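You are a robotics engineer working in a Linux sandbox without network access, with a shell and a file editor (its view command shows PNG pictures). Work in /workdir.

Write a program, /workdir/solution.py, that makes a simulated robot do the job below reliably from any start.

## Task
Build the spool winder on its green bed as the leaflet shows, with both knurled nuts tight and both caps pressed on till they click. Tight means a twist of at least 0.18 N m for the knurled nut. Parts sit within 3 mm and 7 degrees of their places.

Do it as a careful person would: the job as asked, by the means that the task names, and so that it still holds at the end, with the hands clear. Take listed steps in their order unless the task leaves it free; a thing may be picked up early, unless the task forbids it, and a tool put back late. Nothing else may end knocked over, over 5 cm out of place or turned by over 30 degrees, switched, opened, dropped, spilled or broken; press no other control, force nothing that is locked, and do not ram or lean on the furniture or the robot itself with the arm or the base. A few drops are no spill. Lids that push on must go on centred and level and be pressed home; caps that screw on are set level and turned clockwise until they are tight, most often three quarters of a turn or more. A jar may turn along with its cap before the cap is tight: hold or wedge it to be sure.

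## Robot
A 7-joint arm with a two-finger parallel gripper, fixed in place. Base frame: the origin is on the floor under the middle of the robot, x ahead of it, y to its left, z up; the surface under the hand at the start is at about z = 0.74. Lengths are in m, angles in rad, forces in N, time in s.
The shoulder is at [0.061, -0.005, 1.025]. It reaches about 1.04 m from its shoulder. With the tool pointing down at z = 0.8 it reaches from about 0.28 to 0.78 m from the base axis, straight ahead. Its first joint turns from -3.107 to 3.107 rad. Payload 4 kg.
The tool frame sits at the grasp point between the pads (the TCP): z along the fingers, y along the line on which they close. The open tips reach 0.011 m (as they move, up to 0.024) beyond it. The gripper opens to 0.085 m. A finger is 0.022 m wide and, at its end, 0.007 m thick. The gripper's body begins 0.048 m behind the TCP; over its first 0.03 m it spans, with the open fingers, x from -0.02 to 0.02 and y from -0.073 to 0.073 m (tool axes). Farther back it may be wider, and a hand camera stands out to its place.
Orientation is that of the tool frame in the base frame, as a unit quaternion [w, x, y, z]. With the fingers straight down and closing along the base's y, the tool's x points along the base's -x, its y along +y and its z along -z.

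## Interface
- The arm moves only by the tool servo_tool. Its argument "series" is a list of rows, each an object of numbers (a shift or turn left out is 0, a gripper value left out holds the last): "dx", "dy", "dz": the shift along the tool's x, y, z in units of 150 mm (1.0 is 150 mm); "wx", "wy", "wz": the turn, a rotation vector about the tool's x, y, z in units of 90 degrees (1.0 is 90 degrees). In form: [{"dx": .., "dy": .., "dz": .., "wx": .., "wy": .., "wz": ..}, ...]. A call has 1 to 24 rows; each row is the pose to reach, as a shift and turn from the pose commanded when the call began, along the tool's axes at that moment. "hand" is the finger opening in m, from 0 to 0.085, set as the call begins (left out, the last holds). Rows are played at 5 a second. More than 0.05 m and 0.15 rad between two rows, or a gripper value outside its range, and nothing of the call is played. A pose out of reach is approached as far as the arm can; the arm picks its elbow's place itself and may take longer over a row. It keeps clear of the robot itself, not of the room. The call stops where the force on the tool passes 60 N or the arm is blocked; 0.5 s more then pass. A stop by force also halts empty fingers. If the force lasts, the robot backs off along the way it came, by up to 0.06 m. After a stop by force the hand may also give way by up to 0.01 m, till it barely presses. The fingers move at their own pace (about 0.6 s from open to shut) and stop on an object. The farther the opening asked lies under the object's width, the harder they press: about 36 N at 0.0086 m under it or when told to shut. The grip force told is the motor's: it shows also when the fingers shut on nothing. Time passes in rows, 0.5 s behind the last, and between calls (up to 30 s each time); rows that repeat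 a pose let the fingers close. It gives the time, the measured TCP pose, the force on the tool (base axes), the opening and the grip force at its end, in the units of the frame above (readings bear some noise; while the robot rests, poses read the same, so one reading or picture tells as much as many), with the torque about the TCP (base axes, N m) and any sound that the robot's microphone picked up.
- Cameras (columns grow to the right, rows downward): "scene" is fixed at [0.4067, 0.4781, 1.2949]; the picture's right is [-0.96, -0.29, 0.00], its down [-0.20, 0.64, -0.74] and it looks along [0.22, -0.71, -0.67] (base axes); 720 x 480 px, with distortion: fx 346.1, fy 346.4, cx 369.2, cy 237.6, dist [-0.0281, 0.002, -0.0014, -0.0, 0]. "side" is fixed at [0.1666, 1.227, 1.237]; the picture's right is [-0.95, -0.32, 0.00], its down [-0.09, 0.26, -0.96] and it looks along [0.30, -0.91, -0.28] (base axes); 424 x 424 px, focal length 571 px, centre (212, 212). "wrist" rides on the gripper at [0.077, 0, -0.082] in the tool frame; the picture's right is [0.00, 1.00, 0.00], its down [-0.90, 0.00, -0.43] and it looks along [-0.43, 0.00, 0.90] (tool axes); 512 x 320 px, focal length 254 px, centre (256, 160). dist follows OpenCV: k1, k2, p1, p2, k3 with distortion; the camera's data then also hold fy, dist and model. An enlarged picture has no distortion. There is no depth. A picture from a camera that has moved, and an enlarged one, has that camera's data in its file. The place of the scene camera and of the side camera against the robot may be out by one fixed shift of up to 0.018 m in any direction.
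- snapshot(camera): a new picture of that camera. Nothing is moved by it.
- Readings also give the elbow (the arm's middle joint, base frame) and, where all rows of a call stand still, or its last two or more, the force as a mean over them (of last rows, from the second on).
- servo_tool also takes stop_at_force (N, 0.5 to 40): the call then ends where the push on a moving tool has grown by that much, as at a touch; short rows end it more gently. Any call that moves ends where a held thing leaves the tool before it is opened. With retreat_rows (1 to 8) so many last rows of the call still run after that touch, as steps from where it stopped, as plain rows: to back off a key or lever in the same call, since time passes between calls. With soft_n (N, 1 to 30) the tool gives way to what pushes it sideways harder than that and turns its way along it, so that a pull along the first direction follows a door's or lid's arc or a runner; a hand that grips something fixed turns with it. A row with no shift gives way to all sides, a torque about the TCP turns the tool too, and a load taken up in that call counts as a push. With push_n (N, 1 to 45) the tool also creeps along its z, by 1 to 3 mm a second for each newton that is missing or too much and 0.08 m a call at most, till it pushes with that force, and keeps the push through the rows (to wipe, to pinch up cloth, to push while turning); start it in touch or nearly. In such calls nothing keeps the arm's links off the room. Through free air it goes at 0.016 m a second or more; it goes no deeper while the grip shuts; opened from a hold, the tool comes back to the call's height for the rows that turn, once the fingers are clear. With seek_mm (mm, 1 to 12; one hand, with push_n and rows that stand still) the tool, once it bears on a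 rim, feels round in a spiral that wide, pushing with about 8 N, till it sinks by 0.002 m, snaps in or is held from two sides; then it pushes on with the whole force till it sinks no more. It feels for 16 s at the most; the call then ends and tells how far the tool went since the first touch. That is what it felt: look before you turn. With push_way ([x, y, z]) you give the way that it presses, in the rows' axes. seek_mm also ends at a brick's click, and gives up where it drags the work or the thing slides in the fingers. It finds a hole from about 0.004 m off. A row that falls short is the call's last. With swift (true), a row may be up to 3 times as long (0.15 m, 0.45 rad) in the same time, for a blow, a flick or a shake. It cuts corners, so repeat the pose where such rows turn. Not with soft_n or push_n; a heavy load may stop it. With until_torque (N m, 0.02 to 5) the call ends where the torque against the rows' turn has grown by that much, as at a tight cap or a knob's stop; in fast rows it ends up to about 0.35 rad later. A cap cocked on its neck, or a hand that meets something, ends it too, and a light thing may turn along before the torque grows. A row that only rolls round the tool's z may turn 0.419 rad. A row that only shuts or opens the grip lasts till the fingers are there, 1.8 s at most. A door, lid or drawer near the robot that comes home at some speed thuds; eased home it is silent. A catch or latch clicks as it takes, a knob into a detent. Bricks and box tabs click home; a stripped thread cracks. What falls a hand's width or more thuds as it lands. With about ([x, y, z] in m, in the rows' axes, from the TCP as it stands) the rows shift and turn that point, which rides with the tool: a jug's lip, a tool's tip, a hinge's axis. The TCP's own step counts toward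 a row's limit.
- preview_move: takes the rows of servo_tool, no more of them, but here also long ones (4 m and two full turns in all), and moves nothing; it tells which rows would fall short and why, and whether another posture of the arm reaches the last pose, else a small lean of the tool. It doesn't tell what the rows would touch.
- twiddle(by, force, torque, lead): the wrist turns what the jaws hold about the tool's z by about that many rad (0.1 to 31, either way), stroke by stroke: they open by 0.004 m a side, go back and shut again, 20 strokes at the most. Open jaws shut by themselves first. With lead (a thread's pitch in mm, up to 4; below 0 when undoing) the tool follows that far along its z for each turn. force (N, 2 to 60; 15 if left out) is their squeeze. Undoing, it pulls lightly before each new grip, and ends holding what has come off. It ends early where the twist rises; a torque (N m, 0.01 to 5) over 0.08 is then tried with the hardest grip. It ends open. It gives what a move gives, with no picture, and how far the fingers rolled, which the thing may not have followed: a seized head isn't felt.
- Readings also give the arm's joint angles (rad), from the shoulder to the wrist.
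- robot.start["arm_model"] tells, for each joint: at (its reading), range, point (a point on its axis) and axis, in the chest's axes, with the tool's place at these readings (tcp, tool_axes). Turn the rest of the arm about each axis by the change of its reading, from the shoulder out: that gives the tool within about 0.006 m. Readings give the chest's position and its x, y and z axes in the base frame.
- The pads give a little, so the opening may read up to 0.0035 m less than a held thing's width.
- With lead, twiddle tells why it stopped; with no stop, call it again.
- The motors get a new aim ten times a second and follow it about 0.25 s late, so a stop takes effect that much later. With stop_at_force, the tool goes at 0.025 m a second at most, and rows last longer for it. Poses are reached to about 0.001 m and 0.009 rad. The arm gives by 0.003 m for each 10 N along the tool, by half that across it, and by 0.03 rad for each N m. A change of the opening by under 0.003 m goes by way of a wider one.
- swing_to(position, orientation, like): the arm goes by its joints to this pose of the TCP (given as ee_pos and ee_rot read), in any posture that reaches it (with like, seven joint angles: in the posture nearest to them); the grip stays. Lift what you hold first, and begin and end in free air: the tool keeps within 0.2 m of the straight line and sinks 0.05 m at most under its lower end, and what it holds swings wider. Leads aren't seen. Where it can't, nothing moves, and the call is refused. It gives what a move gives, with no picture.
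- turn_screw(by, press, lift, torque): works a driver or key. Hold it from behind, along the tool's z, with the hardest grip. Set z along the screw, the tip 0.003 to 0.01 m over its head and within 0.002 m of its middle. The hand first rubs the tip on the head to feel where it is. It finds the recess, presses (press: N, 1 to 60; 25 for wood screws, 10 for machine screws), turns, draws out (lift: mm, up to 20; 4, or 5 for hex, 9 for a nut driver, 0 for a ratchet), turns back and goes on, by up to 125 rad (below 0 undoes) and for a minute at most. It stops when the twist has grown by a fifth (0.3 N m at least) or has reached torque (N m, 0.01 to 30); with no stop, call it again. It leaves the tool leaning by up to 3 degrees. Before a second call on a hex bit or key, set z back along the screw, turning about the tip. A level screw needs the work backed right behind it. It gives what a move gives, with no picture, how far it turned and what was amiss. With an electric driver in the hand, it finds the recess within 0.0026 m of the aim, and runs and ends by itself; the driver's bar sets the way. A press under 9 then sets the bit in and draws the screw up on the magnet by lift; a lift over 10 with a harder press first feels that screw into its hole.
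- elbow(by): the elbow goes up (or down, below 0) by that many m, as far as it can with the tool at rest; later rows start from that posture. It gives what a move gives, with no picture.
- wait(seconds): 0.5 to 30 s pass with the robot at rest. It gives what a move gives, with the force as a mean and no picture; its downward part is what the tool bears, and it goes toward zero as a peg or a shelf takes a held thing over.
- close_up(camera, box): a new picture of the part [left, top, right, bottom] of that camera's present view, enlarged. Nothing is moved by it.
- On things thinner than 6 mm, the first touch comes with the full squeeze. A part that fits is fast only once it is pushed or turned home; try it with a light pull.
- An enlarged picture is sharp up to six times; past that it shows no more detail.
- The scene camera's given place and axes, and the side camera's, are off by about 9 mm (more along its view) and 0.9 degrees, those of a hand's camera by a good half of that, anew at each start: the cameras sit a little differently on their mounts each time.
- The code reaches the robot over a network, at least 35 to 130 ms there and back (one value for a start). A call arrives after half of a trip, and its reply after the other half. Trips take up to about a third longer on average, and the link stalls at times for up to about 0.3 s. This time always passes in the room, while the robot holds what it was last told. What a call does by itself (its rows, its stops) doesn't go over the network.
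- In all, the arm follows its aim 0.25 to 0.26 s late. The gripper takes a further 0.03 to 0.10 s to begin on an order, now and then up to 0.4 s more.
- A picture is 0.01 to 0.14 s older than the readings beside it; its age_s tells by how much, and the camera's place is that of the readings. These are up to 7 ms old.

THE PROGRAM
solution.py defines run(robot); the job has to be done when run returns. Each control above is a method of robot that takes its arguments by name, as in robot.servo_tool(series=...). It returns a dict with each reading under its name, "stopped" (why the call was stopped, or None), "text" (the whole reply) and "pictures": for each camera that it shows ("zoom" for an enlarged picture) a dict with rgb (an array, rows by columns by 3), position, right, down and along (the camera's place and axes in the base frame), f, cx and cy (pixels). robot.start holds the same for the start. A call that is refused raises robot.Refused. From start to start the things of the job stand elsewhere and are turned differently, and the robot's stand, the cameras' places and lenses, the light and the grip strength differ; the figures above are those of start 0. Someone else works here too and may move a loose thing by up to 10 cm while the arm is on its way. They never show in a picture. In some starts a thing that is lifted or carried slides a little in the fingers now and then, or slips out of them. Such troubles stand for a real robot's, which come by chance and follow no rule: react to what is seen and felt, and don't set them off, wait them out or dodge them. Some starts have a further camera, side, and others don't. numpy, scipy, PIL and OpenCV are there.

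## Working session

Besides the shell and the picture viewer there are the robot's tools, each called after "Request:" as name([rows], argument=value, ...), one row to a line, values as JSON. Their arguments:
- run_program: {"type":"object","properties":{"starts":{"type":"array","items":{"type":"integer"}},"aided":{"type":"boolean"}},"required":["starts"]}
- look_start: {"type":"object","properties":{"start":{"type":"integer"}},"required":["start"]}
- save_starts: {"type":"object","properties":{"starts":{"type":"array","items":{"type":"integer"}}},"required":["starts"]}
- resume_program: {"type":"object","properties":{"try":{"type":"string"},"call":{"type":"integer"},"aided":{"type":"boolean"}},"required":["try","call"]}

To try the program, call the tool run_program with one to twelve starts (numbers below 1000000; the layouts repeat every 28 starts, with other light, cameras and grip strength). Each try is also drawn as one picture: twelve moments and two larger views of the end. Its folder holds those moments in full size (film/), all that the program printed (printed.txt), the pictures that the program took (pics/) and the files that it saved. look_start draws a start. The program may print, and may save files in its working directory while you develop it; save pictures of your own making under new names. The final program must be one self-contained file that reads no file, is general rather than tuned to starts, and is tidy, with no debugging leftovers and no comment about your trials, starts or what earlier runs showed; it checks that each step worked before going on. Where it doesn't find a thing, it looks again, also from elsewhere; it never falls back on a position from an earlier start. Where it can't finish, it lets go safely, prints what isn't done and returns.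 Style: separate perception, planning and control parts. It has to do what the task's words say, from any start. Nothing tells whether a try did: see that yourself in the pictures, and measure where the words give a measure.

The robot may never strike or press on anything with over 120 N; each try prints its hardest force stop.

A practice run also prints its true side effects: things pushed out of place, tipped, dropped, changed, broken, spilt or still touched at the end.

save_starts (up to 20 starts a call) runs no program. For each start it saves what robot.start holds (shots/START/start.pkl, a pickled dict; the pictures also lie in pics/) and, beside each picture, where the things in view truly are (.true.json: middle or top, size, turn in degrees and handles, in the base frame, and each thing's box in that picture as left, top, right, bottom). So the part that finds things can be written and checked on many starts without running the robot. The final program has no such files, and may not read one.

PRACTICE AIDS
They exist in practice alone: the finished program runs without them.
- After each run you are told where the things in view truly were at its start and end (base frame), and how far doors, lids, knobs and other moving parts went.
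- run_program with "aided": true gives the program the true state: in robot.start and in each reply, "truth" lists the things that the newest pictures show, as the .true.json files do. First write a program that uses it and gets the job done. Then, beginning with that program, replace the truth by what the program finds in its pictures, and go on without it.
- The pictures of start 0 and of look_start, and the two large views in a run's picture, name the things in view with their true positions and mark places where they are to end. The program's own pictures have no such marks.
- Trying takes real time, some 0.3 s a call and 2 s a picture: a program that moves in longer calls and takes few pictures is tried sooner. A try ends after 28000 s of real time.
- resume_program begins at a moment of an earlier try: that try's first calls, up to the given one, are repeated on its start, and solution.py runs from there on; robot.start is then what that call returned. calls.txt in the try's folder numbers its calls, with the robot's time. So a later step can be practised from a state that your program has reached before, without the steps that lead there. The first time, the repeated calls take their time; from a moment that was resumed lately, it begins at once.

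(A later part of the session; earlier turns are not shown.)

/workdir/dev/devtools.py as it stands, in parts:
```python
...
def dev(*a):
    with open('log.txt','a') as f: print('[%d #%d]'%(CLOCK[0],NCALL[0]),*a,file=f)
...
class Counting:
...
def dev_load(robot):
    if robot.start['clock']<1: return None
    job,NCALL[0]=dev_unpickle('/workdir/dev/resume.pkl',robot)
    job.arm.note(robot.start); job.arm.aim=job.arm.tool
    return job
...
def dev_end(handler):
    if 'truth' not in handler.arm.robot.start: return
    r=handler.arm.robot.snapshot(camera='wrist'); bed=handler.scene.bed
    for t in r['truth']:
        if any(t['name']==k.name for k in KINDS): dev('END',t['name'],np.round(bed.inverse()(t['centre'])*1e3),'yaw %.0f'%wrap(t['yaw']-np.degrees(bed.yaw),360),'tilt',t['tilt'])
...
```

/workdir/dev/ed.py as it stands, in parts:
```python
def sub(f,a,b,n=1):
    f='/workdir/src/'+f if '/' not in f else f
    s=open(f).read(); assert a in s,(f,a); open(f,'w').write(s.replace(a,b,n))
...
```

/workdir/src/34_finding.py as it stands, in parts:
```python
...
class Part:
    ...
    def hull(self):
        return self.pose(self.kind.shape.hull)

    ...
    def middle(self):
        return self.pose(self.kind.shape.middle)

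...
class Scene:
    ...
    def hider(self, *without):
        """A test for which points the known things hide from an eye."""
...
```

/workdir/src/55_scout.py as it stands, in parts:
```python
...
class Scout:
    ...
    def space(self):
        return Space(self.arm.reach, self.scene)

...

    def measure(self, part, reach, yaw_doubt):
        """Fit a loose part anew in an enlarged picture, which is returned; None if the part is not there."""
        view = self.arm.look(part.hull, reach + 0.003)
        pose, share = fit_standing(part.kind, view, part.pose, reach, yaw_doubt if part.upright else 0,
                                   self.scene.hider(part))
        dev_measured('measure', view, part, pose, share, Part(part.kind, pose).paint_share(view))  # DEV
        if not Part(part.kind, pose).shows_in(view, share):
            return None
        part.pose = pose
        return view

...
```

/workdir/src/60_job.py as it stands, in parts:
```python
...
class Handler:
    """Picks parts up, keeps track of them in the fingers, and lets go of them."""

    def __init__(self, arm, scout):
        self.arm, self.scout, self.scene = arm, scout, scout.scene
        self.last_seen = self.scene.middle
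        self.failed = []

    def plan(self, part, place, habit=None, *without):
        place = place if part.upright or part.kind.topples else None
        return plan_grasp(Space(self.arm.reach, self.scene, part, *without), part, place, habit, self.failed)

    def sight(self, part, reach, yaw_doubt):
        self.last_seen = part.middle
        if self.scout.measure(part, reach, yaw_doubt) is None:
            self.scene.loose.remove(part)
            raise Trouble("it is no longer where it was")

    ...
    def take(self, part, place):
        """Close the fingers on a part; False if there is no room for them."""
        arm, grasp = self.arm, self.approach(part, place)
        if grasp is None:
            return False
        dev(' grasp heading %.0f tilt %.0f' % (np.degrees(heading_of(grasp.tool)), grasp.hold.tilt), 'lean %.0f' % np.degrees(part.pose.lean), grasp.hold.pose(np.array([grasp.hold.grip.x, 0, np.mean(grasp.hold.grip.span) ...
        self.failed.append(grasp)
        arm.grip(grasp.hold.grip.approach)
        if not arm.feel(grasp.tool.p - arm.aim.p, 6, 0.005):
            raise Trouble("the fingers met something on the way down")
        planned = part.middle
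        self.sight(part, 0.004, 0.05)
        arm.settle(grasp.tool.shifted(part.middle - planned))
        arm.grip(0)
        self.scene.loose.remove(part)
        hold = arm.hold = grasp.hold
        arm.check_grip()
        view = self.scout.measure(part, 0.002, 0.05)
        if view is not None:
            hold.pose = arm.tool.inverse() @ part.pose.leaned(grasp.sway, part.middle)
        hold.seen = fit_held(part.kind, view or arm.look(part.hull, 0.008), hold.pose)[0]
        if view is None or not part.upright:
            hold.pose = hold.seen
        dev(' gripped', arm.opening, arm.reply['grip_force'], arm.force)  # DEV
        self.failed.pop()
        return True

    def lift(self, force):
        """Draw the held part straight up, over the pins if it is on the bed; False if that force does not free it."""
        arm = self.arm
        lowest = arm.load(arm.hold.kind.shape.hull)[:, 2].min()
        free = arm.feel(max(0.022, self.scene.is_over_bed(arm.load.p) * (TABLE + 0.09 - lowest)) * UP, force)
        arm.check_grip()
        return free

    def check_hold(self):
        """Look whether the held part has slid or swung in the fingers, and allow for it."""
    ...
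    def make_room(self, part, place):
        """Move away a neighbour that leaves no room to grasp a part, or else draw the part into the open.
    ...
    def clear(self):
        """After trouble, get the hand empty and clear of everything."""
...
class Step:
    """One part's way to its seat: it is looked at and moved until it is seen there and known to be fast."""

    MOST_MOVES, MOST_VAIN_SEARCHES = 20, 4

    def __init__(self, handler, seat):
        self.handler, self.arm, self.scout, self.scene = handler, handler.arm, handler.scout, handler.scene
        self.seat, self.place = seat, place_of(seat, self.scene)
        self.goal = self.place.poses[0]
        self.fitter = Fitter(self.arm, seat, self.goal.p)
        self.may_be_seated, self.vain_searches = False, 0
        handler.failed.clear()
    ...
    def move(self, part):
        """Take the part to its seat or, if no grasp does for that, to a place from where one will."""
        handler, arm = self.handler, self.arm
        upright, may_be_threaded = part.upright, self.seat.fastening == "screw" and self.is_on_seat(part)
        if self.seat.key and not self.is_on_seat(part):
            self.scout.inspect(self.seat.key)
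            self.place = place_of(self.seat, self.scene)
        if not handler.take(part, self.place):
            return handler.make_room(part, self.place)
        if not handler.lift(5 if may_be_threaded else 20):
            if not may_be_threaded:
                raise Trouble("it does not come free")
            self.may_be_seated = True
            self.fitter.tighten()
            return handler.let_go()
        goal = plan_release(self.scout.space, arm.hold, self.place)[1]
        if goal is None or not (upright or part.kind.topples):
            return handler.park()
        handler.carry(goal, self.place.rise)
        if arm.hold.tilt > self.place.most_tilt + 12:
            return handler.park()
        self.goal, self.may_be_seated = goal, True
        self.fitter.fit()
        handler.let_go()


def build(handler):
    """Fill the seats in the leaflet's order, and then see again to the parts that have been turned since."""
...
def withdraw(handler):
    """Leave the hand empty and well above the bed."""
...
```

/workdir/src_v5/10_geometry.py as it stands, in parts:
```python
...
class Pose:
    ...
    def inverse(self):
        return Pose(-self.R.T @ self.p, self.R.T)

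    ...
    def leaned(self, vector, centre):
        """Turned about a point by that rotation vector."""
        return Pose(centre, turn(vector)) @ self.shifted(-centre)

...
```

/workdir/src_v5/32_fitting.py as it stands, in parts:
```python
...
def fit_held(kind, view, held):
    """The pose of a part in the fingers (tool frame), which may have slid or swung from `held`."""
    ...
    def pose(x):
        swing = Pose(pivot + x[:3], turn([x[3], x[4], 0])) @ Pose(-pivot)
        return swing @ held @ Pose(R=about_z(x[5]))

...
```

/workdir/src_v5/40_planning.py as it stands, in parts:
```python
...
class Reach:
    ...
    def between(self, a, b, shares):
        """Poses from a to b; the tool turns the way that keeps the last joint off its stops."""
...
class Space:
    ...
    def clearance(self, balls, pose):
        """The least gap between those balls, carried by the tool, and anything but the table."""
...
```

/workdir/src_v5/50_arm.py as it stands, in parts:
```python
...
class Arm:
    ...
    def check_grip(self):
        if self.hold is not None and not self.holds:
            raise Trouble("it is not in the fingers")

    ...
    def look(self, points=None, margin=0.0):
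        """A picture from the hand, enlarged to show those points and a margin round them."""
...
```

```bash
cd /workdir; sed -n 36,50p runs/042_start138/log.txt | cut -c1-200; python3 - <<'E'
import cv2,numpy as np
r='runs/042_start138/'
ims=[cv2.imread(r+'v%04d.jpg'%n) for n in (587,592,104,114)]
cv2.imwrite('/tmp/a.png',np.vstack([np.hstack(ims[:2]),np.hstack(ims[2:])]))
E
cat src/40_planning.py
```

```text
[162 #101] ===== medium gear
[171 #104]   measure medium gear d [-0.24 -0.46  0.  ] -0.1 s0.90 p0.87 
[174 #105]  grasp heading -169 tilt 0 lean 0 [ 0.    0.   18.78]
[179 #107]    >> stopped in row 14: touch [-0.2, -0.5, 1.3] 0.059
[179 #107] TROUBLE the fingers met something on the way down
[190 #111]   elbow -0.08888434966577702 [ 0.41  0.88 -0.5   1.31  0.44  1.05  0.62]
[191 #112]    >> out of reach, approached as far as the arm can: row 1 [-0.8, -0.3, -0.4] 0.0678
[193 #114]   measure medium gear d [ 5.97 -8.02  0.  ] -5.6 s0.09 p0.07 
[193 #114] TROUBLE it is no longer where it was
[226 #131]   elbow -0.08681930353173589 [ 0.35  0.65 -0.53  1.59  0.6   0.9   2.02]
[227 #132]    >> out of reach, approached as far as the arm can: row 1 [-0.1, -0.1, -0.2] 0.0849
[227 #133] STUDY medium gear score 0.83 [526. 306. 748.] lean 0 
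[249 #137]   measure medium gear d [ 0.01 -0.48  0.  ] 0.1 s0.87 p0.88 
[251 #138]  grasp heading -127 tilt 0 lean 0 [ 0.    0.   18.78]
[256 #141]   measure medium gear d [0.26 0.32 0.  ] 0.0 s0.86 p0.88 
# ---------------------------------------------------------------------------
# Planning: reach, clearance, routes and grasps
# ---------------------------------------------------------------------------

TOOL_DOWN = np.diag([-1.0, 1.0, -1.0])


def tool_axes(heading, tilt=0.0):
    """Fingers down, turned about the vertical, then tilted about their closing line toward the camera."""
    return about_z(heading) @ TOOL_DOWN @ turn([0, tilt, 0])


def heading_of(pose):
    return float(np.arctan2(-pose.R[0, 1], pose.R[1, 1]))


@lru_cache(maxsize=None)
def hand_balls(opening_mm):
    """Balls (x, y, z, radius in the tool's frame) that cover the hand and wrist."""
    opening = opening_mm * MM
    span = 0.061 + 0.12 * opening
    fingers = finger_boxes(opening)
    groups = [(box_surface(*box, 0.0056), 0.0) for box in fingers[:4]]
    groups += [(box_surface(*box, 0.011), 0.002) for box in fingers[4:]]
    groups += [(box_surface(*box, 0.015), 0.006) for box in (
        ((-0.016, -span, -0.095), (0.016, span, -0.054)), ((-0.058, -0.015, -0.116), (-0.038, 0.015, -0.080)),
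        ((0.066, -0.018, -0.113), (0.100, 0.018, -0.082)), ((0.060, -0.043, -0.158), (0.085, 0.043, -0.137)))]
    groups += [(np.outer(np.linspace(0.125, 0.27, 7), -UP), 0.046), (np.outer([0.31], -UP), 0.062)]
    return np.concatenate([np.c_[points, np.full(len(points), radius)] for points, radius in groups])


class Reach:
    """Which tool poses the arm takes with its elbow up, its joints clear of the stops and no two axes in line."""

    ROLL_LIMIT = 2.8

    def __init__(self, start):
        model = start["arm_model"]
        chest = Pose(start["chest position"], np.array(start["chest axes"]).T)
        points = chest(model["point"])
        self.shoulder, elbow, wrist = points[1], points[3], points[5]
        self.upper, self.fore = np.linalg.norm(elbow - self.shoulder), np.linalg.norm(wrist - elbow)
        self.hand = np.linalg.norm(chest(model["tcp"]) - wrist)
        self.fold_limit, self.bend_limit = model["range"][3][1], model["range"][5][1]

    def wrist(self, pose):
        return pose.p - self.hand * pose.R[:, 2]

    def bearing(self, point):
        return float(np.arctan2(*(point - self.shoulder)[1::-1]))

    def posture(self, pose):
        """The joint angles that reach a pose with the elbow up."""
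        x, y, z = self.wrist(pose) - self.shoulder
        cosine = (x * x + y * y + z * z - self.upper ** 2 - self.fore ** 2) / (2 * self.upper * self.fore)
        fold, bearing = math.acos(min(1, max(-1, cosine))), math.atan2(y, x)
        lean = (math.atan2(math.hypot(x, y), z)
                - math.atan2(self.fore * math.sin(fold), self.upper + self.fore * math.cos(fold)))
        hand = (about_z(bearing) @ turn([0, lean + fold, 0])).T @ pose.R
        return [bearing, lean, 0.0, fold, -math.atan2(hand[1, 2], hand[0, 2]), math.acos(min(1, max(-1, hand[2, 2]))),
                math.atan2(hand[2, 1], hand[2, 0])]

    def roll(self, pose):
        """The last joint's angle; it is 0 with the camera on the far side."""
        return self.posture(pose)[6]

    def allows(self, pose, spare=0.008):
        if np.linalg.norm(self.wrist(pose) - self.shoulder) > self.upper + self.fore - spare:
            return False
        _, lean, _, fold, twist, bend, roll = self.posture(pose)
        return (lean > 0.1 + 8 * spare and fold < self.fold_limit - 0.1 - 10 * spare
                and abs(twist) < 1.9 - 25 * spare and 0.15 + 10 * spare < bend < self.bend_limit - 10 * spare
                and abs(roll) < self.ROLL_LIMIT - 25 * spare)

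    def between(self, a, b, shares):
        """Poses from a to b; the tool turns the way that keeps the last joint off its stops."""
        first, last = heading_of(a), heading_of(b)
        sweep = (self.roll(b) - self.roll(a) + self.bearing(self.wrist(b)) - self.bearing(self.wrist(a)))
        sweep = last - first + 2 * np.pi * np.round((sweep - last + first) / (2 * np.pi))
        lean_a, lean_b = about_z(-first) @ a.R, about_z(-last) @ b.R
        change = rotvec(lean_b @ lean_a.T)
        return [Pose(a.p + s * (b.p - a.p), about_z(first + s * sweep) @ turn(s * change) @ lean_a) for s in shares]

    def steps(self, a, b, stride, twist):
        """The number of steps from a to b, of at most that stride and twist."""
        poses = self.between(a, b, np.linspace(0, 1, 5))
        angle = sum(np.linalg.norm(rotvec(q.R @ p.R.T)) for p, q in zip(poses, poses[1:]))
        return max(1, int(np.ceil(max(np.linalg.norm(b.p - a.p) / stride, angle / twist))))


def blocks_of(shape, pose):
    """Upright rounded boxes (x, y, yaw, half length, half width, rounding, top) that cover a shape."""
    blocks = []
    for solid in shape.solids:
        if solid.hole:
            continue
        x, y, top = pose([*solid.at, solid.top])
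        half = np.abs(solid.rim).max(0)
        if pose.lean > 0.1:
            corners = pose(solid.corners)
            (x, y), (length, width), degrees = cv2.minAreaRect(corners[:, :2].astype(np.float32))
            blocks.append((x, y, np.radians(degrees), length / 2, width / 2, 0, corners[:, 2].max()))
        elif solid.round or len(solid.rim) > 30 and abs(half[0] - half[1]) < 2 * MM:
            waist = solid.radius * (1 + solid.taper) / 2
            blocks.append((x, y, 0, 0, 0, max(waist, solid.radius * solid.taper), top))
            if solid.taper < 1:
                blocks.append((x, y, 0, 0, 0, solid.radius, top - (solid.top - solid.foot) / 2))
        else:
            blocks.append((x, y, pose.yaw, *half, 0, top))
    return blocks


class Space:
    """The room as the planner knows it: blocks for the kit, a distance field for the rest."""

    CRUISE = TABLE + np.array([0.09, 0.125, 0.165, 0.21])

    def __init__(self, reach, scene, *without):
        self.reach, self.surroundings = reach, scene.surroundings
        self.hub = scene.middle - [0.1, 0, 0]
        self.blocks = np.array([block for thing in scene.things(*without) for block in blocks_of(*thing)])

    def clearance(self, balls, pose):
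        """The least gap between those balls, carried by the tool, and anything but the table."""
        points, radii = pose(balls[:, :3]), balls[:, 3]
        gap = min(0.05, (self.surroundings.distance(points) - radii).min())
        lowest = (points[:, 2] - radii).min()
        reachable = np.linalg.norm(self.blocks[:, :2] - pose.p[:2], axis=1) - self.blocks[:, 3:6].sum(1) < 0.18
        blocks = self.blocks[reachable & (self.blocks[:, 6] > lowest - gap)]
        if len(blocks):
            low = points[:, 2] - radii < blocks[:, 6].max() + gap
            points, radii = points[low], radii[low]
            x, y, yaw, length, width, rounding, top = blocks.T[:, :, None]
            dx, dy, above = points[:, 0] - x, points[:, 1] - y, points[:, 2] - top
            along = np.abs(dx * np.cos(yaw) + dy * np.sin(yaw)) - length
            across = np.abs(dy * np.cos(yaw) - dx * np.sin(yaw)) - width
            aside = np.hypot(np.maximum(along, 0), np.maximum(across, 0)) - rounding
            aside = aside + np.minimum(np.maximum(along, across), 0)
            apart = np.where((aside > 0) & (above > 0), np.hypot(aside, above), np.maximum(aside, above))
            gap = min(gap, (apart - radii).min())
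        return float(gap if lowest >= TABLE else min(gap, 0.0))

    def line_clearance(self, balls, a, b, stride=0.012):
        count = self.reach.steps(a, b, stride, 0.15)
        poses = self.reach.between(a, b, np.linspace(0, 1, count + 1))
        if not all(self.reach.allows(pose, 0.002) for pose in poses[1:]):
            return -1.0
        return min(self.clearance(balls, pose) for pose in poses)

    def route(self, balls, start, goal):
        """Waypoints from start to goal, over the tops of loose parts and if need be by way of the hub."""
        wanted = min(0.015, self.clearance(balls, start) - 0.002, self.clearance(balls, goal) - 0.002)

        def raised(pose, height):
            lack = max(0, height - (pose(balls[:, :3])[:, 2] - balls[:, 3]).min())
            inward = unit(level(self.reach.shoulder - pose.p))
            lifts = (pose.shifted(lack * (UP + slant * inward)) for slant in (0, 0.15, 0.3, -0.3, 0.6, -0.6, 1, -1))
            return next((lifted for lifted in lifts if self.reach.allows(lifted, 0.004)), pose)

        def at_hub(pose, height):
            roll = np.clip(self.reach.roll(pose), -2.4, 2.4)
            return raised(Pose(self.hub, tool_axes(self.reach.bearing(self.hub) + np.pi + roll)), height)

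        options = [[]] if np.linalg.norm(level(goal.p - start.p)) < 0.03 else []
        options += [[raised(start, z), raised(goal, z)] for z in self.CRUISE]
        options += [[raised(start, z), at_hub(start, z), at_hub(goal, z), raised(goal, z)] for z in self.CRUISE]
        best, best_gap = None, -np.inf
        for via in options:
            gap, path = np.inf, [start, *via, goal]
            for a, b in zip(path, path[1:]):
                gap = min(gap, self.line_clearance(balls, a, b, 0.02))
                if gap <= best_gap:
                    break
            if gap > best_gap:
                best, best_gap = path[1:], gap
            if gap >= wanted:
                break
        return best if best_gap > min(0.0, wanted) else None


@dataclass(eq=False)
class Hold:
    """A part in the fingers; its poses are in the tool's frame."""

    kind: Kind
    grip: Grip
    pose: Pose
    seen: Pose = None            # the pose that pictures of the hand gave for it at first

    @property
    def tilt(self):
        return np.degrees(np.pi - self.pose.lean)

    @property
    def balls(self):
        skin = self.pose(self.kind.shape.skin)
        return np.c_[skin, np.zeros(len(skin))]

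    @property
    def secure(self):
        """Whether the part's middle plane lies well within the pads."""
        heights = np.arange(self.grip.span[0] + 0.5, self.grip.span[1])
        x, _, z = self.pose(MM * (np.outer(heights, UP) + [self.grip.x, 0, 0])).T
        depth = tip_reach(self.grip.width * MM) - z
        return np.sum((np.abs(x) < 0.0092) & (depth > 0.001) & (depth < 0.035)) >= 3

    def fouls(self, opening, tool=Pose()):
        """Whether the hand, moved by `tool` from where it holds the part, would touch it."""
        balls = hand_balls(round(opening / MM))
        points = (self.pose.inverse() @ tool)(balls[:, :3])
        solids = (solid for solid in self.kind.shape.solids if not solid.hole)
        return any(solid.contains(points, -balls[:, 3] - MM).any() for solid in solids)

    @property
    def way(self):
        """The direction, square to the part's axis and in its frame, in which the fingers point."""
        return unit(level(self.pose.R[2] + 1e-3 * self.pose.R[0]))

    def setting_down(self):
        """The part's pose on a floor at the origin, with the hand clear of the floor.

        It stands if it can; else it leans, toward -x, so that it will rock upright; else it lies.
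        """
        kind, balls = self.kind, hand_balls(round(self.grip.released / MM))
        on_side = np.array([-UP, -np.cross(UP, self.way), -self.way])
        tilt = np.radians(self.tilt)
        rocking = [] if kind.topples or self.grip.endwise else np.linspace(0, kind.steady(self.way), 5)
        for lean in [*rocking, np.pi / 2, tilt]:
            axes = turn([0, np.pi / 2 - lean, 0]) @ on_side
            pose = Pose(-level(axes @ kind.shape.middle) - (kind.shape.hull @ axes[2]).min() * UP, axes)
            lowest = ((pose @ self.pose.inverse())(balls[:, :3])[:, 2] - balls[:, 3]).min()
            if abs(tilt - lean) < 1 and lowest > 0.5 * MM:
                break
        return pose


@dataclass(eq=False)
class Grasp:
    """The tool's pose for taking a part, the pose before it, and the hold that will come of it."""

    tool: Pose
    hover: Pose
    hold: Hold
    sway: np.ndarray             # the tool's lean along its closing line, to which the pads will turn the part

    def unlike(self, other):
        return np.linalg.norm(rotvec(other.tool.R.T @ self.tool.R))


@dataclass(eq=False)
class Place:
    """The poses in which a part may be put down, and from how high it is lowered straight into them."""

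    poses: list
    rise: float
    most_tilt: float = 180.0
    roll: float = 0.0            # the last joint's best angle there
    makeshifts: tuple = ()       # poses that will do till the part is taken afresh


ANY_YAW = np.radians(np.arange(0, 360, 10))


def meshing_yaw(gear, spot, neighbour):
    """A yaw at which a gear at `spot` has its teeth in its neighbour's gaps."""
    line = np.arctan2(*(spot - neighbour.pose.p)[1::-1])
    return line + np.pi + (np.pi - neighbour.kind.teeth * (neighbour.pose.yaw - line)) / gear.teeth


def place_of(seat, scene):
    kind = seat.kind
    spot = scene.bed(np.array([seat.x, seat.y, BED_TOP + seat.z]) * MM)
    gears = [part for part in scene.built if part.kind.teeth]
    first = meshing_yaw(kind, spot, gears[-1]) if kind.teeth and gears else scene.bed.yaw
    first += sum(scene.skew(part) for part in gears if part.kind is seat.key)
    yaws = first + 2 * np.pi * np.arange(kind.symmetry) / kind.symmetry if kind.symmetry else ANY_YAW
    return Place([Pose(spot, about_z(yaw)) for yaw in yaws], (seat.entry - seat.z + 4) * MM, kind.most_tilt,
                 2.4 if seat.fastening == "screw" else 0.0,
                 tuple(Pose(spot, about_z(yaw)) for yaw in ANY_YAW if kind.topples))


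def plan_release(space, hold, place):
    """The cost and the pose of the best way to put a held part in a place; no pose if there is none."""
    best = (np.inf, None)
    if place is None or hold.tilt > place.most_tilt + 5:
        return best
    balls, to_tool = hand_balls(round(hold.grip.released / MM)), hold.pose.inverse()
    options = [(extra + (30 if place.roll else 3) * abs(space.reach.roll(goal @ to_tool) - place.roll), goal)
               for extra, goals in ((0, place.poses), (70, place.makeshifts)) for goal in goals]
    for cost, goal in sorted(options, key=lambda option: option[0]):
        tool = goal @ to_tool
        above = tool.shifted((place.rise + 0.005) * UP)
        if cost < best[0] and space.reach.allows(tool) and space.reach.allows(above):
            gap = space.line_clearance(balls, above, tool, 0.02)
            cost += 60 * max(0, 1 - gap / 0.006) ** 2
            if gap > 0.0005 and cost < best[0]:
                best = (cost, goal)
    return best


def plan_parking(space, hold):
    """A pose on the bare table near the hub where a held part can be left and taken afresh, or None.

    A part that cannot be stood up is laid crosswise, with room for the hand to come at it from its top end.
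    """
    pose = hold.setting_down()
    corners, lying = pose(hold.kind.shape.hull), pose.lean > 1
    patch = box_surface((*corners.min(0)[:2], 0.004), (*corners.max(0)[:2], 0.005), 0.01)
    balls = np.c_[patch, np.zeros(len(patch))]
    yaws = np.radians([90, -90, 65, -65, 115, -115]) if lying else ANY_YAW
    next_tool = Pose([-0.015, 0, 0.025], tool_axes(np.pi, np.radians(52 * lying)))
    spots = space.hub + box_surface((-0.1, -0.3, 0), (0.2, 0.3, 1e-6), 0.02)[::2]
    spots = spots[np.argsort(np.linalg.norm(spots - space.hub, axis=1))]

    def suits(frame, room):
        return (space.surroundings.is_bare(frame(patch)) and space.clearance(balls, frame) > room
                and all(space.reach.allows((frame @ next_tool).shifted(height * UP)) for height in (0, 0.07))
                and (not lying or room < 0.01 or space.clearance(hand_balls(45), frame @ next_tool) > 0.005))

    for room in (0.035, 0.02, 0.008):
        for spot in spots:
            if space.clearance(np.array([[0, 0, 0.004, 0]]), Pose(spot)) > room:
                frames = [Pose(spot, about_z(yaw)) for yaw in yaws]
                place = Place([frame @ pose for frame in frames if suits(frame, room)], 0.03)
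                goal = plan_release(space, hold, place)[1]
                if goal is not None:
                    return goal
    return None


def pad_spot(opening, tilt):
    """The point of the tool that is level with the lowest finger corner, under the middle of the grip."""
    lean, half, height = abs(tilt), 0.011, 0.007
    along_tip = min(height / max(np.tan(lean), 1e-9), 2 * half / np.cos(lean) - height * np.tan(lean))
    inward = (along_tip - height * np.tan(lean)) / 2
    corner = np.array([-half, 0, tip_reach(opening)])
    return (corner + inward * np.array([np.cos(lean), 0, np.sin(lean)])) * [1 if tilt >= 0 else -1, 1, 1]


def closing_lines(part, grip):
    """The directions, none of them steep, in which the pads may close on a part, each with its cost."""
    axis = part.pose.R[:, 2]
    first = part.pose.R[:, 0] if grip.closing else unit(np.cross(UP, axis) + [0, 1e-6, 0])
    angles = [angle + side for angle in grip.closing for side in (0, 180)] or range(0, 360, 15)
    lines = [(axis, 0), (-axis, 0)] if grip.endwise else [(turn(axis * np.radians(a)) @ first, 0) for a in angles]
    if len(grip.closing) == 1 and abs(lines[0][0][2]) > 0.1:
        lines += [(levelled(line, np.radians(most)), 2 * most) for line, _ in lines for most in (12, 24, 36)]
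    return [(line, cost + 100 * abs(line[2])) for line, cost in lines if abs(line[2]) < 0.55]


def grasps_of(part):
    """Each way to take a part, with a cost that grows as the tool leans or is off the part's middle."""
    kind = part.kind
    tilts = (0, 8, -8, 16, -16, 24, -24, 32, -32, 40, 48) + (() if part.upright else (-40, -48, 52, 56))
    for grip_cost, grip in kind.rated_grips:
        touch = part.pose(np.array([grip.x, 0, np.mean(grip.span)]) * MM)
        usual = np.mean(grip.span) - grip.floor
        depths = (usual,) + (2.5,) * (grip.floor < 0) if part.upright else (9, 6.5, 5, 3.5, 2.5)
        sways = (0, 3, -3, 6, -6) if part.upright and len(grip.closing) == 1 else (0,)
        for (line, cost), depth, tilt, offset, sway in product(closing_lines(part, grip), depths, tilts,
                                                               (0, 4, -4, 8, -8), sways):
            cost += grip_cost + abs(tilt) + 5 * abs(sway) + 0.8 * offset ** 2 + 5 * (depths[0] - depth)
            yield cost, partial(grasp_of, part, grip, touch, line, depth * MM, np.radians(tilt), offset * MM, sway)


def grasp_of(part, grip, touch, line, depth, tilt, offset, sway):
    """The grasp that closes along a line on the point `touch`, with the finger tips that much deeper."""
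    down = unit(line * line[2] - UP)
    across = np.cross(line, down)
    axes = np.stack([across, line, down], 1) @ turn([0, tilt, 0])
    spot = touch + depth * down
    square = Pose(spot + offset * across - axes @ pad_spot(grip.width * MM, tilt), axes)
    aside = -np.radians(sway) * across
    tool = square.leaned(aside, spot)
    rise = unit(UP - tool.R[:, 2])
    hover = tool.shifted(rise / rise[2] * max(0.07, part.hull[:, 2].max() - spot[2] + 0.03))
    return Grasp(tool, hover, Hold(part.kind, grip, square.inverse() @ part.pose), aside)


def parking_cost(hold):
    """The cost of going by way of the table; it grows with the lean in which the part is left there."""
    kind, lean = hold.kind, hold.setting_down().lean
    will_topple = (kind.topples or lean > kind.steady(hold.way) + 0.01) and abs(lean - np.pi / 2) > 0.01
    return (200 if kind.stand else 60) + 200 * lean + 300 * will_topple


def plan_grasp(space, part, place, habit=None, failed=()):
    """The best grasp of a part that is bound for a place, or None. The space is without the part.

    It keeps to the grasp `habit` where that costs little, and away from those that `failed`.
    """
    reach, best = space.reach, (np.inf, None)
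    for cost, make in sorted(grasps_of(part), key=lambda option: option[0]):
        if cost >= best[0]:
            break
        grasp = make()
        hold, opening = grasp.hold, grasp.hold.grip.approach
        cost += 2 * abs(reach.roll(grasp.tool)) + sum(40 * (grasp.unlike(other) < 0.5) for other in failed)
        cost += 0 if habit is None else min(20, 40 * grasp.unlike(habit))
        if (cost >= best[0] or not hold.secure
                or not all(map(reach.allows, (grasp.tool, grasp.hover, grasp.tool.shifted(0.025 * UP))))):
            continue
        if place is None or hold.tilt > place.most_tilt + 5:
            cost, detour = cost + parking_cost(hold), 0
        else:
            detour = parking_cost(hold)
        balls = hand_balls(round(opening / MM))
        gap = space.clearance(balls, grasp.tool) if cost < best[0] else 0
        way_in = (grasp.tool.inverse() @ grasp.hover).p
        if (gap <= 0.001 or cost + 100 * max(0, 1 - gap / 0.007) ** 2 >= best[0]
                or any(hold.fouls(opening, Pose(share * way_in)) for share in (0, 0.1, 0.2, 0.35, 0.5))
                or hold.fouls(hold.grip.width * MM + 0.007)):
            continue
        gap = min(gap, space.line_clearance(balls, grasp.hover, grasp.tool))
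        cost += 100 * max(0, 1 - gap / 0.007) ** 2
        if gap > 0.001 and cost < best[0]:
            cost += min(detour, plan_release(space, hold, place)[0])
            if cost < best[0]:
                best = (cost, grasp)
    return best[1]


def crown_of(part):
    """The point at which shut finger tips, lowered over a part's middle, come to bear on it."""
    column = part.middle + np.array(list(product((-6, 0, 6), (-6, 0, 6), range(-40, 60)))) * MM
    inside = part.kind.shape.contains(part.pose.inverse()(column))
    return np.r_[part.middle[:2], column[inside, 2].max(initial=part.middle[2])]


def plan_drag(space, part):
    """How to draw a hemmed-in part into the open under the shut finger tips. The space is without the part.

    Returns the tool's pose on the part and its shift, or None if no shift gains room.
    """
    crown, grip, skin = crown_of(part), part.kind.grips[0], part.pose(part.kind.shape.skin)
    body = np.c_[skin - crown + 2 * MM * UP, np.zeros(len(skin))]
    least_gap = min(space.clearance(body, Pose(crown)), 0.0) - 0.5 * MM

    def room(shift):
        tcp, hand = part.middle + shift + (tip_reach(grip.approach) + 0.002) * UP, hand_balls(round(grip.approach / MM))
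        gaps = [space.clearance(hand, Pose(tcp, tool_axes(heading))) for heading in ANY_YAW[::4]]
        return np.clip(gaps, -0.015, 0.006).mean() - 0.03 * np.linalg.norm(shift)

    shifts = []
    for bearing in ANY_YAW[::2]:
        way = (distance * about_z(bearing)[:, 0] for distance in np.arange(0.005, 0.081, 0.005))
        shifts += list(takewhile(lambda shift: space.clearance(body, Pose(crown + shift)) > least_gap, way))[2::3]
    shifts = sorted((shift for shift in shifts if room(shift) > room(0 * UP)), key=room, reverse=True)
    gap = partial(space.line_clearance, hand_balls(0))
    for wanted, tilt in product((MM, -3 * MM), np.radians([0, 20, -20])):
        edge = Pose([0.009 * np.sign(tilt), 0, -tip_reach(0)])
        tools = [Pose(crown, tool_axes(heading, tilt)) @ edge for heading in ANY_YAW[::2]]
        tools = [tool for tool in tools if gap(tool.shifted(0.08 * UP), tool) > wanted
                 and not Hold(part.kind, grip, tool.shifted(0.004 * UP).inverse() @ part.pose).fouls(0)]
        for shift in shifts if tools else ():
            tool = max(tools, key=lambda tool: gap(tool, tool.shifted(shift)))
            if gap(tool, tool.shifted(shift)) > wanted:
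                return tool, shift
    return None
```

View /tmp/a.png

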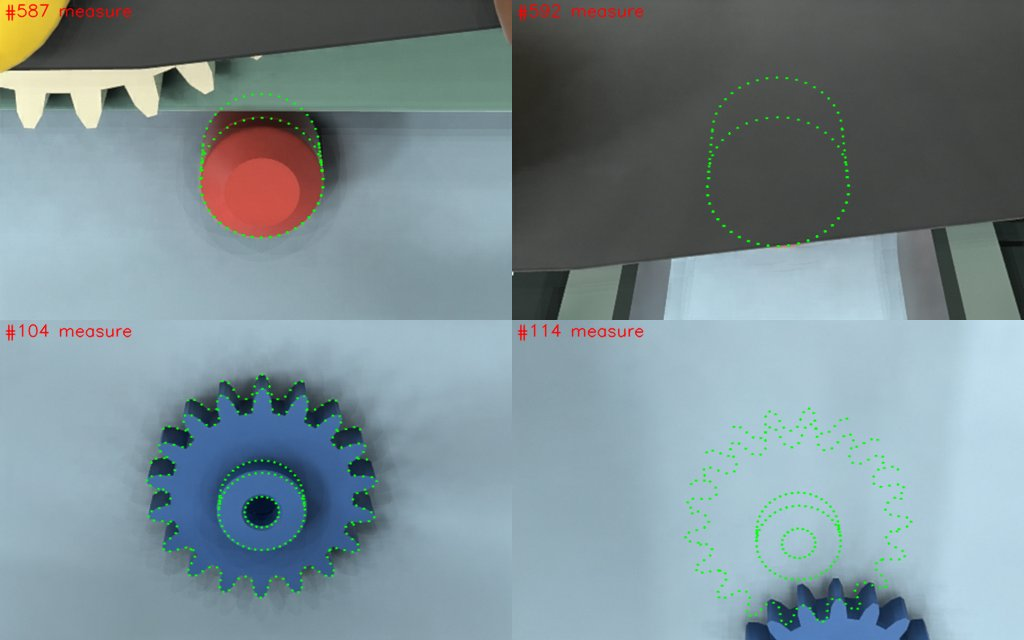

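```bash
cd /workdir; cat src/15_hand.py; grep -n "skin" -B1 -A6 src/20_shapes.py | head -50; cat dev/exp.sh; cat dev/build.sh
```

```text
def tip_reach(opening):
    """How far the finger tips stand beyond the TCP."""
    return np.sqrt(0.057 ** 2 - ((opening - 0.011) / 2) ** 2) - 0.0328


def finger_boxes(opening):
    """Corner pairs of boxes, in the tool's frame, round the pads and the links behind them."""
    half, tip = opening / 2, tip_reach(opening)
    boxes = [((-0.011, half, tip - 0.019), (0.011, half + 0.009, tip)),
             ((-0.011, half, tip - 0.038), (0.011, half + 0.014, tip - 0.019)),
             ((-0.020, half, tip - 0.062), (0.020, half + 0.032, tip - 0.038))]
    mirror = np.array([1, -1, 1])
    return [(np.minimum(side * low, side * high), np.maximum(side * low, side * high))
            for low, high in np.array(boxes) for side in (1, mirror)]


123-    @cached_property
124:    def skin(self):
125-        """Points all round the rims."""
126-        return np.concatenate([self.hull] + [np.c_[s.at + s.rim[::4], np.full(len(s.rim[::4]), s.foot)]
127-                                             for s in self.solids if not s.hole and not s.round])
128-
129-    def contains(self, points, margin=0.12 * MM):
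130-        inside = np.zeros(points.shape[:-1], bool)
#!/bin/bash
# append an experimental run() (stdin) to the built solution
cd /workdir; dev/build.sh; cat >> solution.py
#!/bin/bash
cd /workdir
if [ "$1" = final ]; then cat src/*.py | grep -v '# DEV$' > solution.py
else cat src/*.py > solution.py; echo >> solution.py; cat dev/devtools.py >> solution.py; fi
python3 -c "import runpy; runpy.run_path('solution.py')"
```

```bash
cd /workdir; python3 - <<'E'
import sys; sys.path.insert(0,'dev')
from ed import *
sub('15_hand.py','''def tip_reach(opening):''','''EYE_ON_TOOL = np.array([0.077, 0, -0.082])      # about where the camera rides


def tip_reach(opening):''')
sub('40_planning.py','''    def line_clearance(self, balls, a, b, stride=0.012):''','''    def blocks_view(self, pose, point):
        """Whether something stands between the hand's camera and a point."""
        line = np.linspace(EYE_ON_TOOL, pose.inverse()(point), 40)
        return self.clearance(np.c_[line, np.zeros(len(line))], pose) <= 0

    def line_clearance(self, balls, a, b, stride=0.012):''')
sub('40_planning.py','''        cost += 100 * max(0, 1 - gap / 0.007) ** 2
        if gap > 0.001 and cost < best[0]:
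''','''        cost += 100 * max(0, 1 - gap / 0.007) ** 2
        cost += 30 * space.blocks_view(grasp.hover, top) + 10 * space.blocks_view(grasp.tool, top)
        if gap > 0.001 and cost < best[0]:
''')
sub('40_planning.py','''    reach, best = space.reach, (np.inf, None)
    for cost, make in sorted(grasps_of''','''    reach, top, best = space.reach, np.r_[part.middle[:2], part.hull[:, 2].max()], (np.inf, None)
    for cost, make in sorted(grasps_of''')
sub('55_scout.py','''    def measure(self, part, reach, yaw_doubt):''','''    def hidden_share(self, part):
        """How much of a part the known things hide from the camera."""
        eye = self.arm.tool(self.arm.camera_on_tool.p)
        return self.scene.hider(part)(part.pose(part.kind.shape.skin), eye).mean()

    def measure(self, part, reach, yaw_doubt):''')
sub('60_job.py','''        self.last_seen = part.middle
        if self.scout.measure(part, reach, yaw_doubt) is None:
            self.scene.loose.remove(part)
''','''        """Measure a part anew, as far as other things leave it in view."""
        self.last_seen, hidden = part.middle, self.scout.hidden_share(part)
        if hidden > 0.3: dev('  hidden %.2f' % hidden)  # DEV
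        if hidden < self.OUT_OF_SIGHT and self.scout.measure(part, reach, yaw_doubt) is None and hidden < 0.5:
            self.scene.loose.remove(part)
''')
sub('60_job.py','''    """Picks parts up, keeps track of them in the fingers, and lets go of them."""

''','''    """Picks parts up, keeps track of them in the fingers, and lets go of them."""

    OUT_OF_SIGHT = 0.8                   # the hidden share of a part from which on a picture tells nothing

''')
between('60_job.py','''        hold = arm.hold = grasp.hold
''','''    def lift(self, force):''','''        arm.hold = grasp.hold
        arm.check_grip()
        self.note_hold(part, grasp.sway)
        dev(' gripped', arm.opening, arm.reply['grip_force'], arm.force)  # DEV
        self.failed.pop()
        return True

    def note_hold(self, part, sway):
        """See how a part sits in the fingers that have just closed on it."""
        arm, hold = self.arm, self.arm.hold
        if self.scout.hidden_share(part) >= self.OUT_OF_SIGHT:
            hold.seen = hold.pose
            return
        view = self.scout.measure(part, 0.002, 0.05)
        if view is not None:
            hold.pose = arm.tool.inverse() @ part.pose.leaned(sway, part.middle)
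        hold.seen = fit_held(part.kind, view or arm.look(part.hull, 0.008), hold.pose)[0]
        if view is None or not part.upright:
            hold.pose = hold.seen

''')
sub('60_job.py','''        if not handler.take(part, self.place):
            return handler.make_room(part, self.place)
''','''        if len(handler.failed) >= self.MOST_MISSES or not handler.take(part, self.place):
            handler.failed.clear()
            return handler.make_room(part, self.place)
''')
sub('60_job.py','MOST_MOVES, MOST_VAIN_SEARCHES = 20, 4','MOST_MOVES, MOST_MISSES, MOST_VAIN_SEARCHES = 20, 4, 4')
E
grep -n "def view\|class View" src/*.py; cat dev/room_run.py | head -40; grep -n "def dev_load" -A16 dev/devtools.py; ls runs/042_start138/ck*
```

```text
src/30_view.py:5:class View:
def run(robot):
    import traceback
    robot = Counting(robot)
    arm = Arm(robot); scout = Scout(arm); scout.find_bed(); scout.survey(); dev_compare(scout.scene)
    handler = Handler(arm, scout); scene = scout.scene
    rng = np.random.default_rng(int(arm.tool.p[0]*1e6))
    try:
        for seat in LEAFLET[:-1]:
            dev_save(handler); dev("=====", seat.kind.name)
            if seat.kind not in (SPINDLE_GEAR, CONE_DISC, CONE):
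                part = next(p for p in scene.loose if p.kind is seat.kind); scene.reckon(part, seat); continue
            if seat.kind is CONE:
                fake = Seat(SPOOL_CAP, 108, 47, 0, 20); place = place_of(fake, scene)
                for _ in range(3):
                    try:
                        cap = scout.find(SPOOL_CAP, handler.last_seen)[0]
                        handler.take(cap, place); handler.lift(20); break
                    except Trouble: handler.clear()
                goal = plan_release(scout.space, arm.hold, place)[1] or place.poses[0]
                handler.carry(goal, 0.03); arm.feel(-0.032*UP, 4, 0.003); handler.let_go()
                dev_truth(arm, SPOOL_CAP)
            Step(handler, seat).carry_out()
        build(handler)
    except Exception as e:
        dev('FAILED', traceback.format_exc()[-700:])
    withdraw(handler); dev_end(handler)
48:def dev_load(robot):
49-    if robot.start['clock']<1: return None
50-    job,NCALL[0]=dev_unpickle('/workdir/dev/resume.pkl',robot)
51-    job.arm.note(robot.start); job.arm.aim=job.arm.tool
52-    return job
53-NOTES=[]
54-def dev_note(*a): NOTES.append(' '.join(a))
55-def dev_true(kind,p):
56-    ts=[t for t in TRUTH.get(kind.name,[])[-2 if kind in (NUT,SPACER) else -1:]]
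57-    if not ts: return None
58-    return min(ts,key=lambda t:np.linalg.norm(np.array(t['centre'][:2])-p[:2]))
59-def dev_err(kind,pose):
60-    m=Part(kind,pose).middle; t=dev_true(kind,m)
61-    if t is None: return ''
62-    per=360/(kind.symmetry or 1)
63-    return 'err%s y%.0f t%.0f'%(np.round((m-t['centre'])*1e3).astype(int),wrap(np.degrees(pose.yaw)-t['yaw'],per) if kind.symmetry else 0,t['tilt'])
64-def dev_identified(view,hint,part):
runs/042_start138/ck_0073.pkl
runs/042_start138/ck_0101.pkl
runs/042_start138/ck_0156.pkl
runs/042_start138/ck_0182.pkl
runs/042_start138/ck_0214.pkl
runs/042_start138/ck_0239.pkl
runs/042_start138/ck_0260.pkl
runs/042_start138/ck_0280.pkl
runs/042_start138/ck_0351.pkl
runs/042_start138/ck_0408.pkl
runs/042_start138/ck_0430.pkl
runs/042_start138/ck_0459.pkl
runs/042_start138/ck_0481.pkl
runs/042_start138/ck_0503.pkl
runs/042_start138/ck_0583.pkl
```

```bash
cd /workdir; cp runs/042_start138/ck_0583.pkl dev/resume.pkl; cat > dev/resume_run.py <<'E'
def run(robot):
    robot = Counting(robot)
    handler = dev_load(robot)
    try:
        build(handler); print("built")
    except Trouble as t: print(t)
    withdraw(handler); dev_end(handler)
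E
dev/exp.sh < dev/resume_run.py; sed -n 583,585p runs/042_start138/calls.txt | cut -c1-100
```

```text
583 1326.1 s close_up
584 1329.0 s servo_tool
585 1330.0 s servo_tool
```

Request:
resume_program(try="042_start138", call=583)

```text
start 138: the program ran to its end; ended at 1385 s after 36 calls; force stops 0; side effects: none; picture: runs/043_start138/film.png
truly, at the start (base frame, m): large gear middle [0.706, 0.215, 0.767], turned -1.0 degrees; medium gear middle [0.509, 0.355, 0.748], turned -48.0 degrees; spindle gear middle [0.821, 0.341, 0.777], turned 179.0 degrees; gear bridge middle [0.74, 0.03, 0.756], turned -90.0 degrees; spacer middle [0.752, -0.207, 0.748], turned 34.0 degrees; spacer middle [0.697, -0.302, 0.748], turned 154.0 degrees; crank handle middle [0.462, 0.117, 0.76], turned -29.0 degrees; bare spool middle [0.486, -0.258, 0.76], turned -163.0 degrees; thread guide middle [0.74, -0.255, 0.774], turned -90.0 degrees; cone disc middle [0.413, -0.068, 0.745], turned 130.0 degrees; silk cone middle [0.471, 0.023, 0.777], turned 57.0 degrees; knurled nut middle [0.5, -0.2, 0.747], turned -171.0 degrees; knurled nut middle [0.546, -0.141, 0.747], turned 115.0 degrees; crank cap middle [0.791, 0.085, 0.747], turned -114.0 degrees; spool cap middle [0.53, 0.059, 0.747], turned 164.0 degrees
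truly, at the end (base frame, m): large gear middle [0.58, 0.085, 0.779], turned -90.0 degrees; medium gear middle [0.58, 0.028, 0.76], turned -20.0 degrees; spindle gear middle [0.58, -0.009, 0.789], turned -149.0 degrees; gear bridge middle [0.58, 0.04, 0.772], turned -90.0 degrees; spacer middle [0.58, -0.057, 0.76], turned 124.0 degrees; spacer middle [0.58, 0.136, 0.76], turned -122.0 degrees; crank handle middle [0.58, 0.062, 0.816], turned -90.0 degrees; bare spool middle [0.58, -0.009, 0.798], turned 174.0 degrees; thread guide middle [0.647, 0.019, 0.786], turned -90.0 degrees; cone disc middle [0.641, -0.051, 0.757], turned 139.0 degrees; silk cone middle [0.642, -0.05, 0.799], turned 57.0 degrees; knurled nut middle [0.58, 0.136, 0.783], turned 58.0 degrees; knurled nut middle [0.58, -0.058, 0.783], turned -79.0 degrees; crank cap middle [0.58, 0.085, 0.814], turned -55.0 degrees; spool cap middle [0.58, -0.009, 0.826], turned 164.0 degrees; spool winder leaflet middle [0.929, 0.03, 0.873], turned -90.0 degrees
built
```

```bash
cd /workdir; grep -v "elbow\|out of reach" runs/043_start138/log.txt | cut -c1-160; dev/build.sh
```

```text
[1326 #583]    >> 5.33 times; it has an f, cx and cy of its own [-0.2, 0.2, -0.6] 0.0297
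[1326 #583] ===== spool cap
[1331 #587]   measure spool cap d [-0.45 -0.2   0.  ] -0.0 s0.95 p0.87 
[1333 #588]  grasp heading 180 tilt 0 lean 0 [ 4.    0.   20.63]
[1338 #590]   hidden 1.00
[1342 #594]  gripped 0.0168 31.1 [-0.9 -0.4  0.8]
[1348 #597]   held spool cap d [-0.35  0.82  1.22] [ 0.03 -1.11 -0.  ] s0.90  0.0168
[1353 #602]    >> stopped in row 5: touch [0.6, 0.4, 1.6] 0.0168
[1353 #602]  lowered [1.2  1.39 7.45] [0.6 0.4 1.6]
[1355 #603]    >> stopped in row 4: touch [-0.3, -0.1, 0.5] 0.0168
[1355 #603]  lowered [1.11 1.3  7.56] [-0.3 -0.1  0.5]
[1362 #604]    >> mean force: [-0.31, 0.19, 7.02] | the tool went since the first touch: [-0.0034, -0.002, -0.0065] | stopped in row 3: it sank and bears again,
[1363 #605]    >> heard: snap [-3.1, -1.2, 14.4] 0.0168
[1363 #605]  pressed 14 -0.6647350621783454 [-3.1 -1.2 14.4]
[1369 #610]   seated spool cap d [ 0.1  -0.21 -0.47] -0.0 s0.89 p0.97 
[1373 #613]   inspect thread guide d [ 0.52 -0.05  0.  ] -0.2 s0.99 p0.63 
[1376 #615]   inspect crank handle d [0.08 0.05 0.  ] 0.1 s0.97 p0.61 
```

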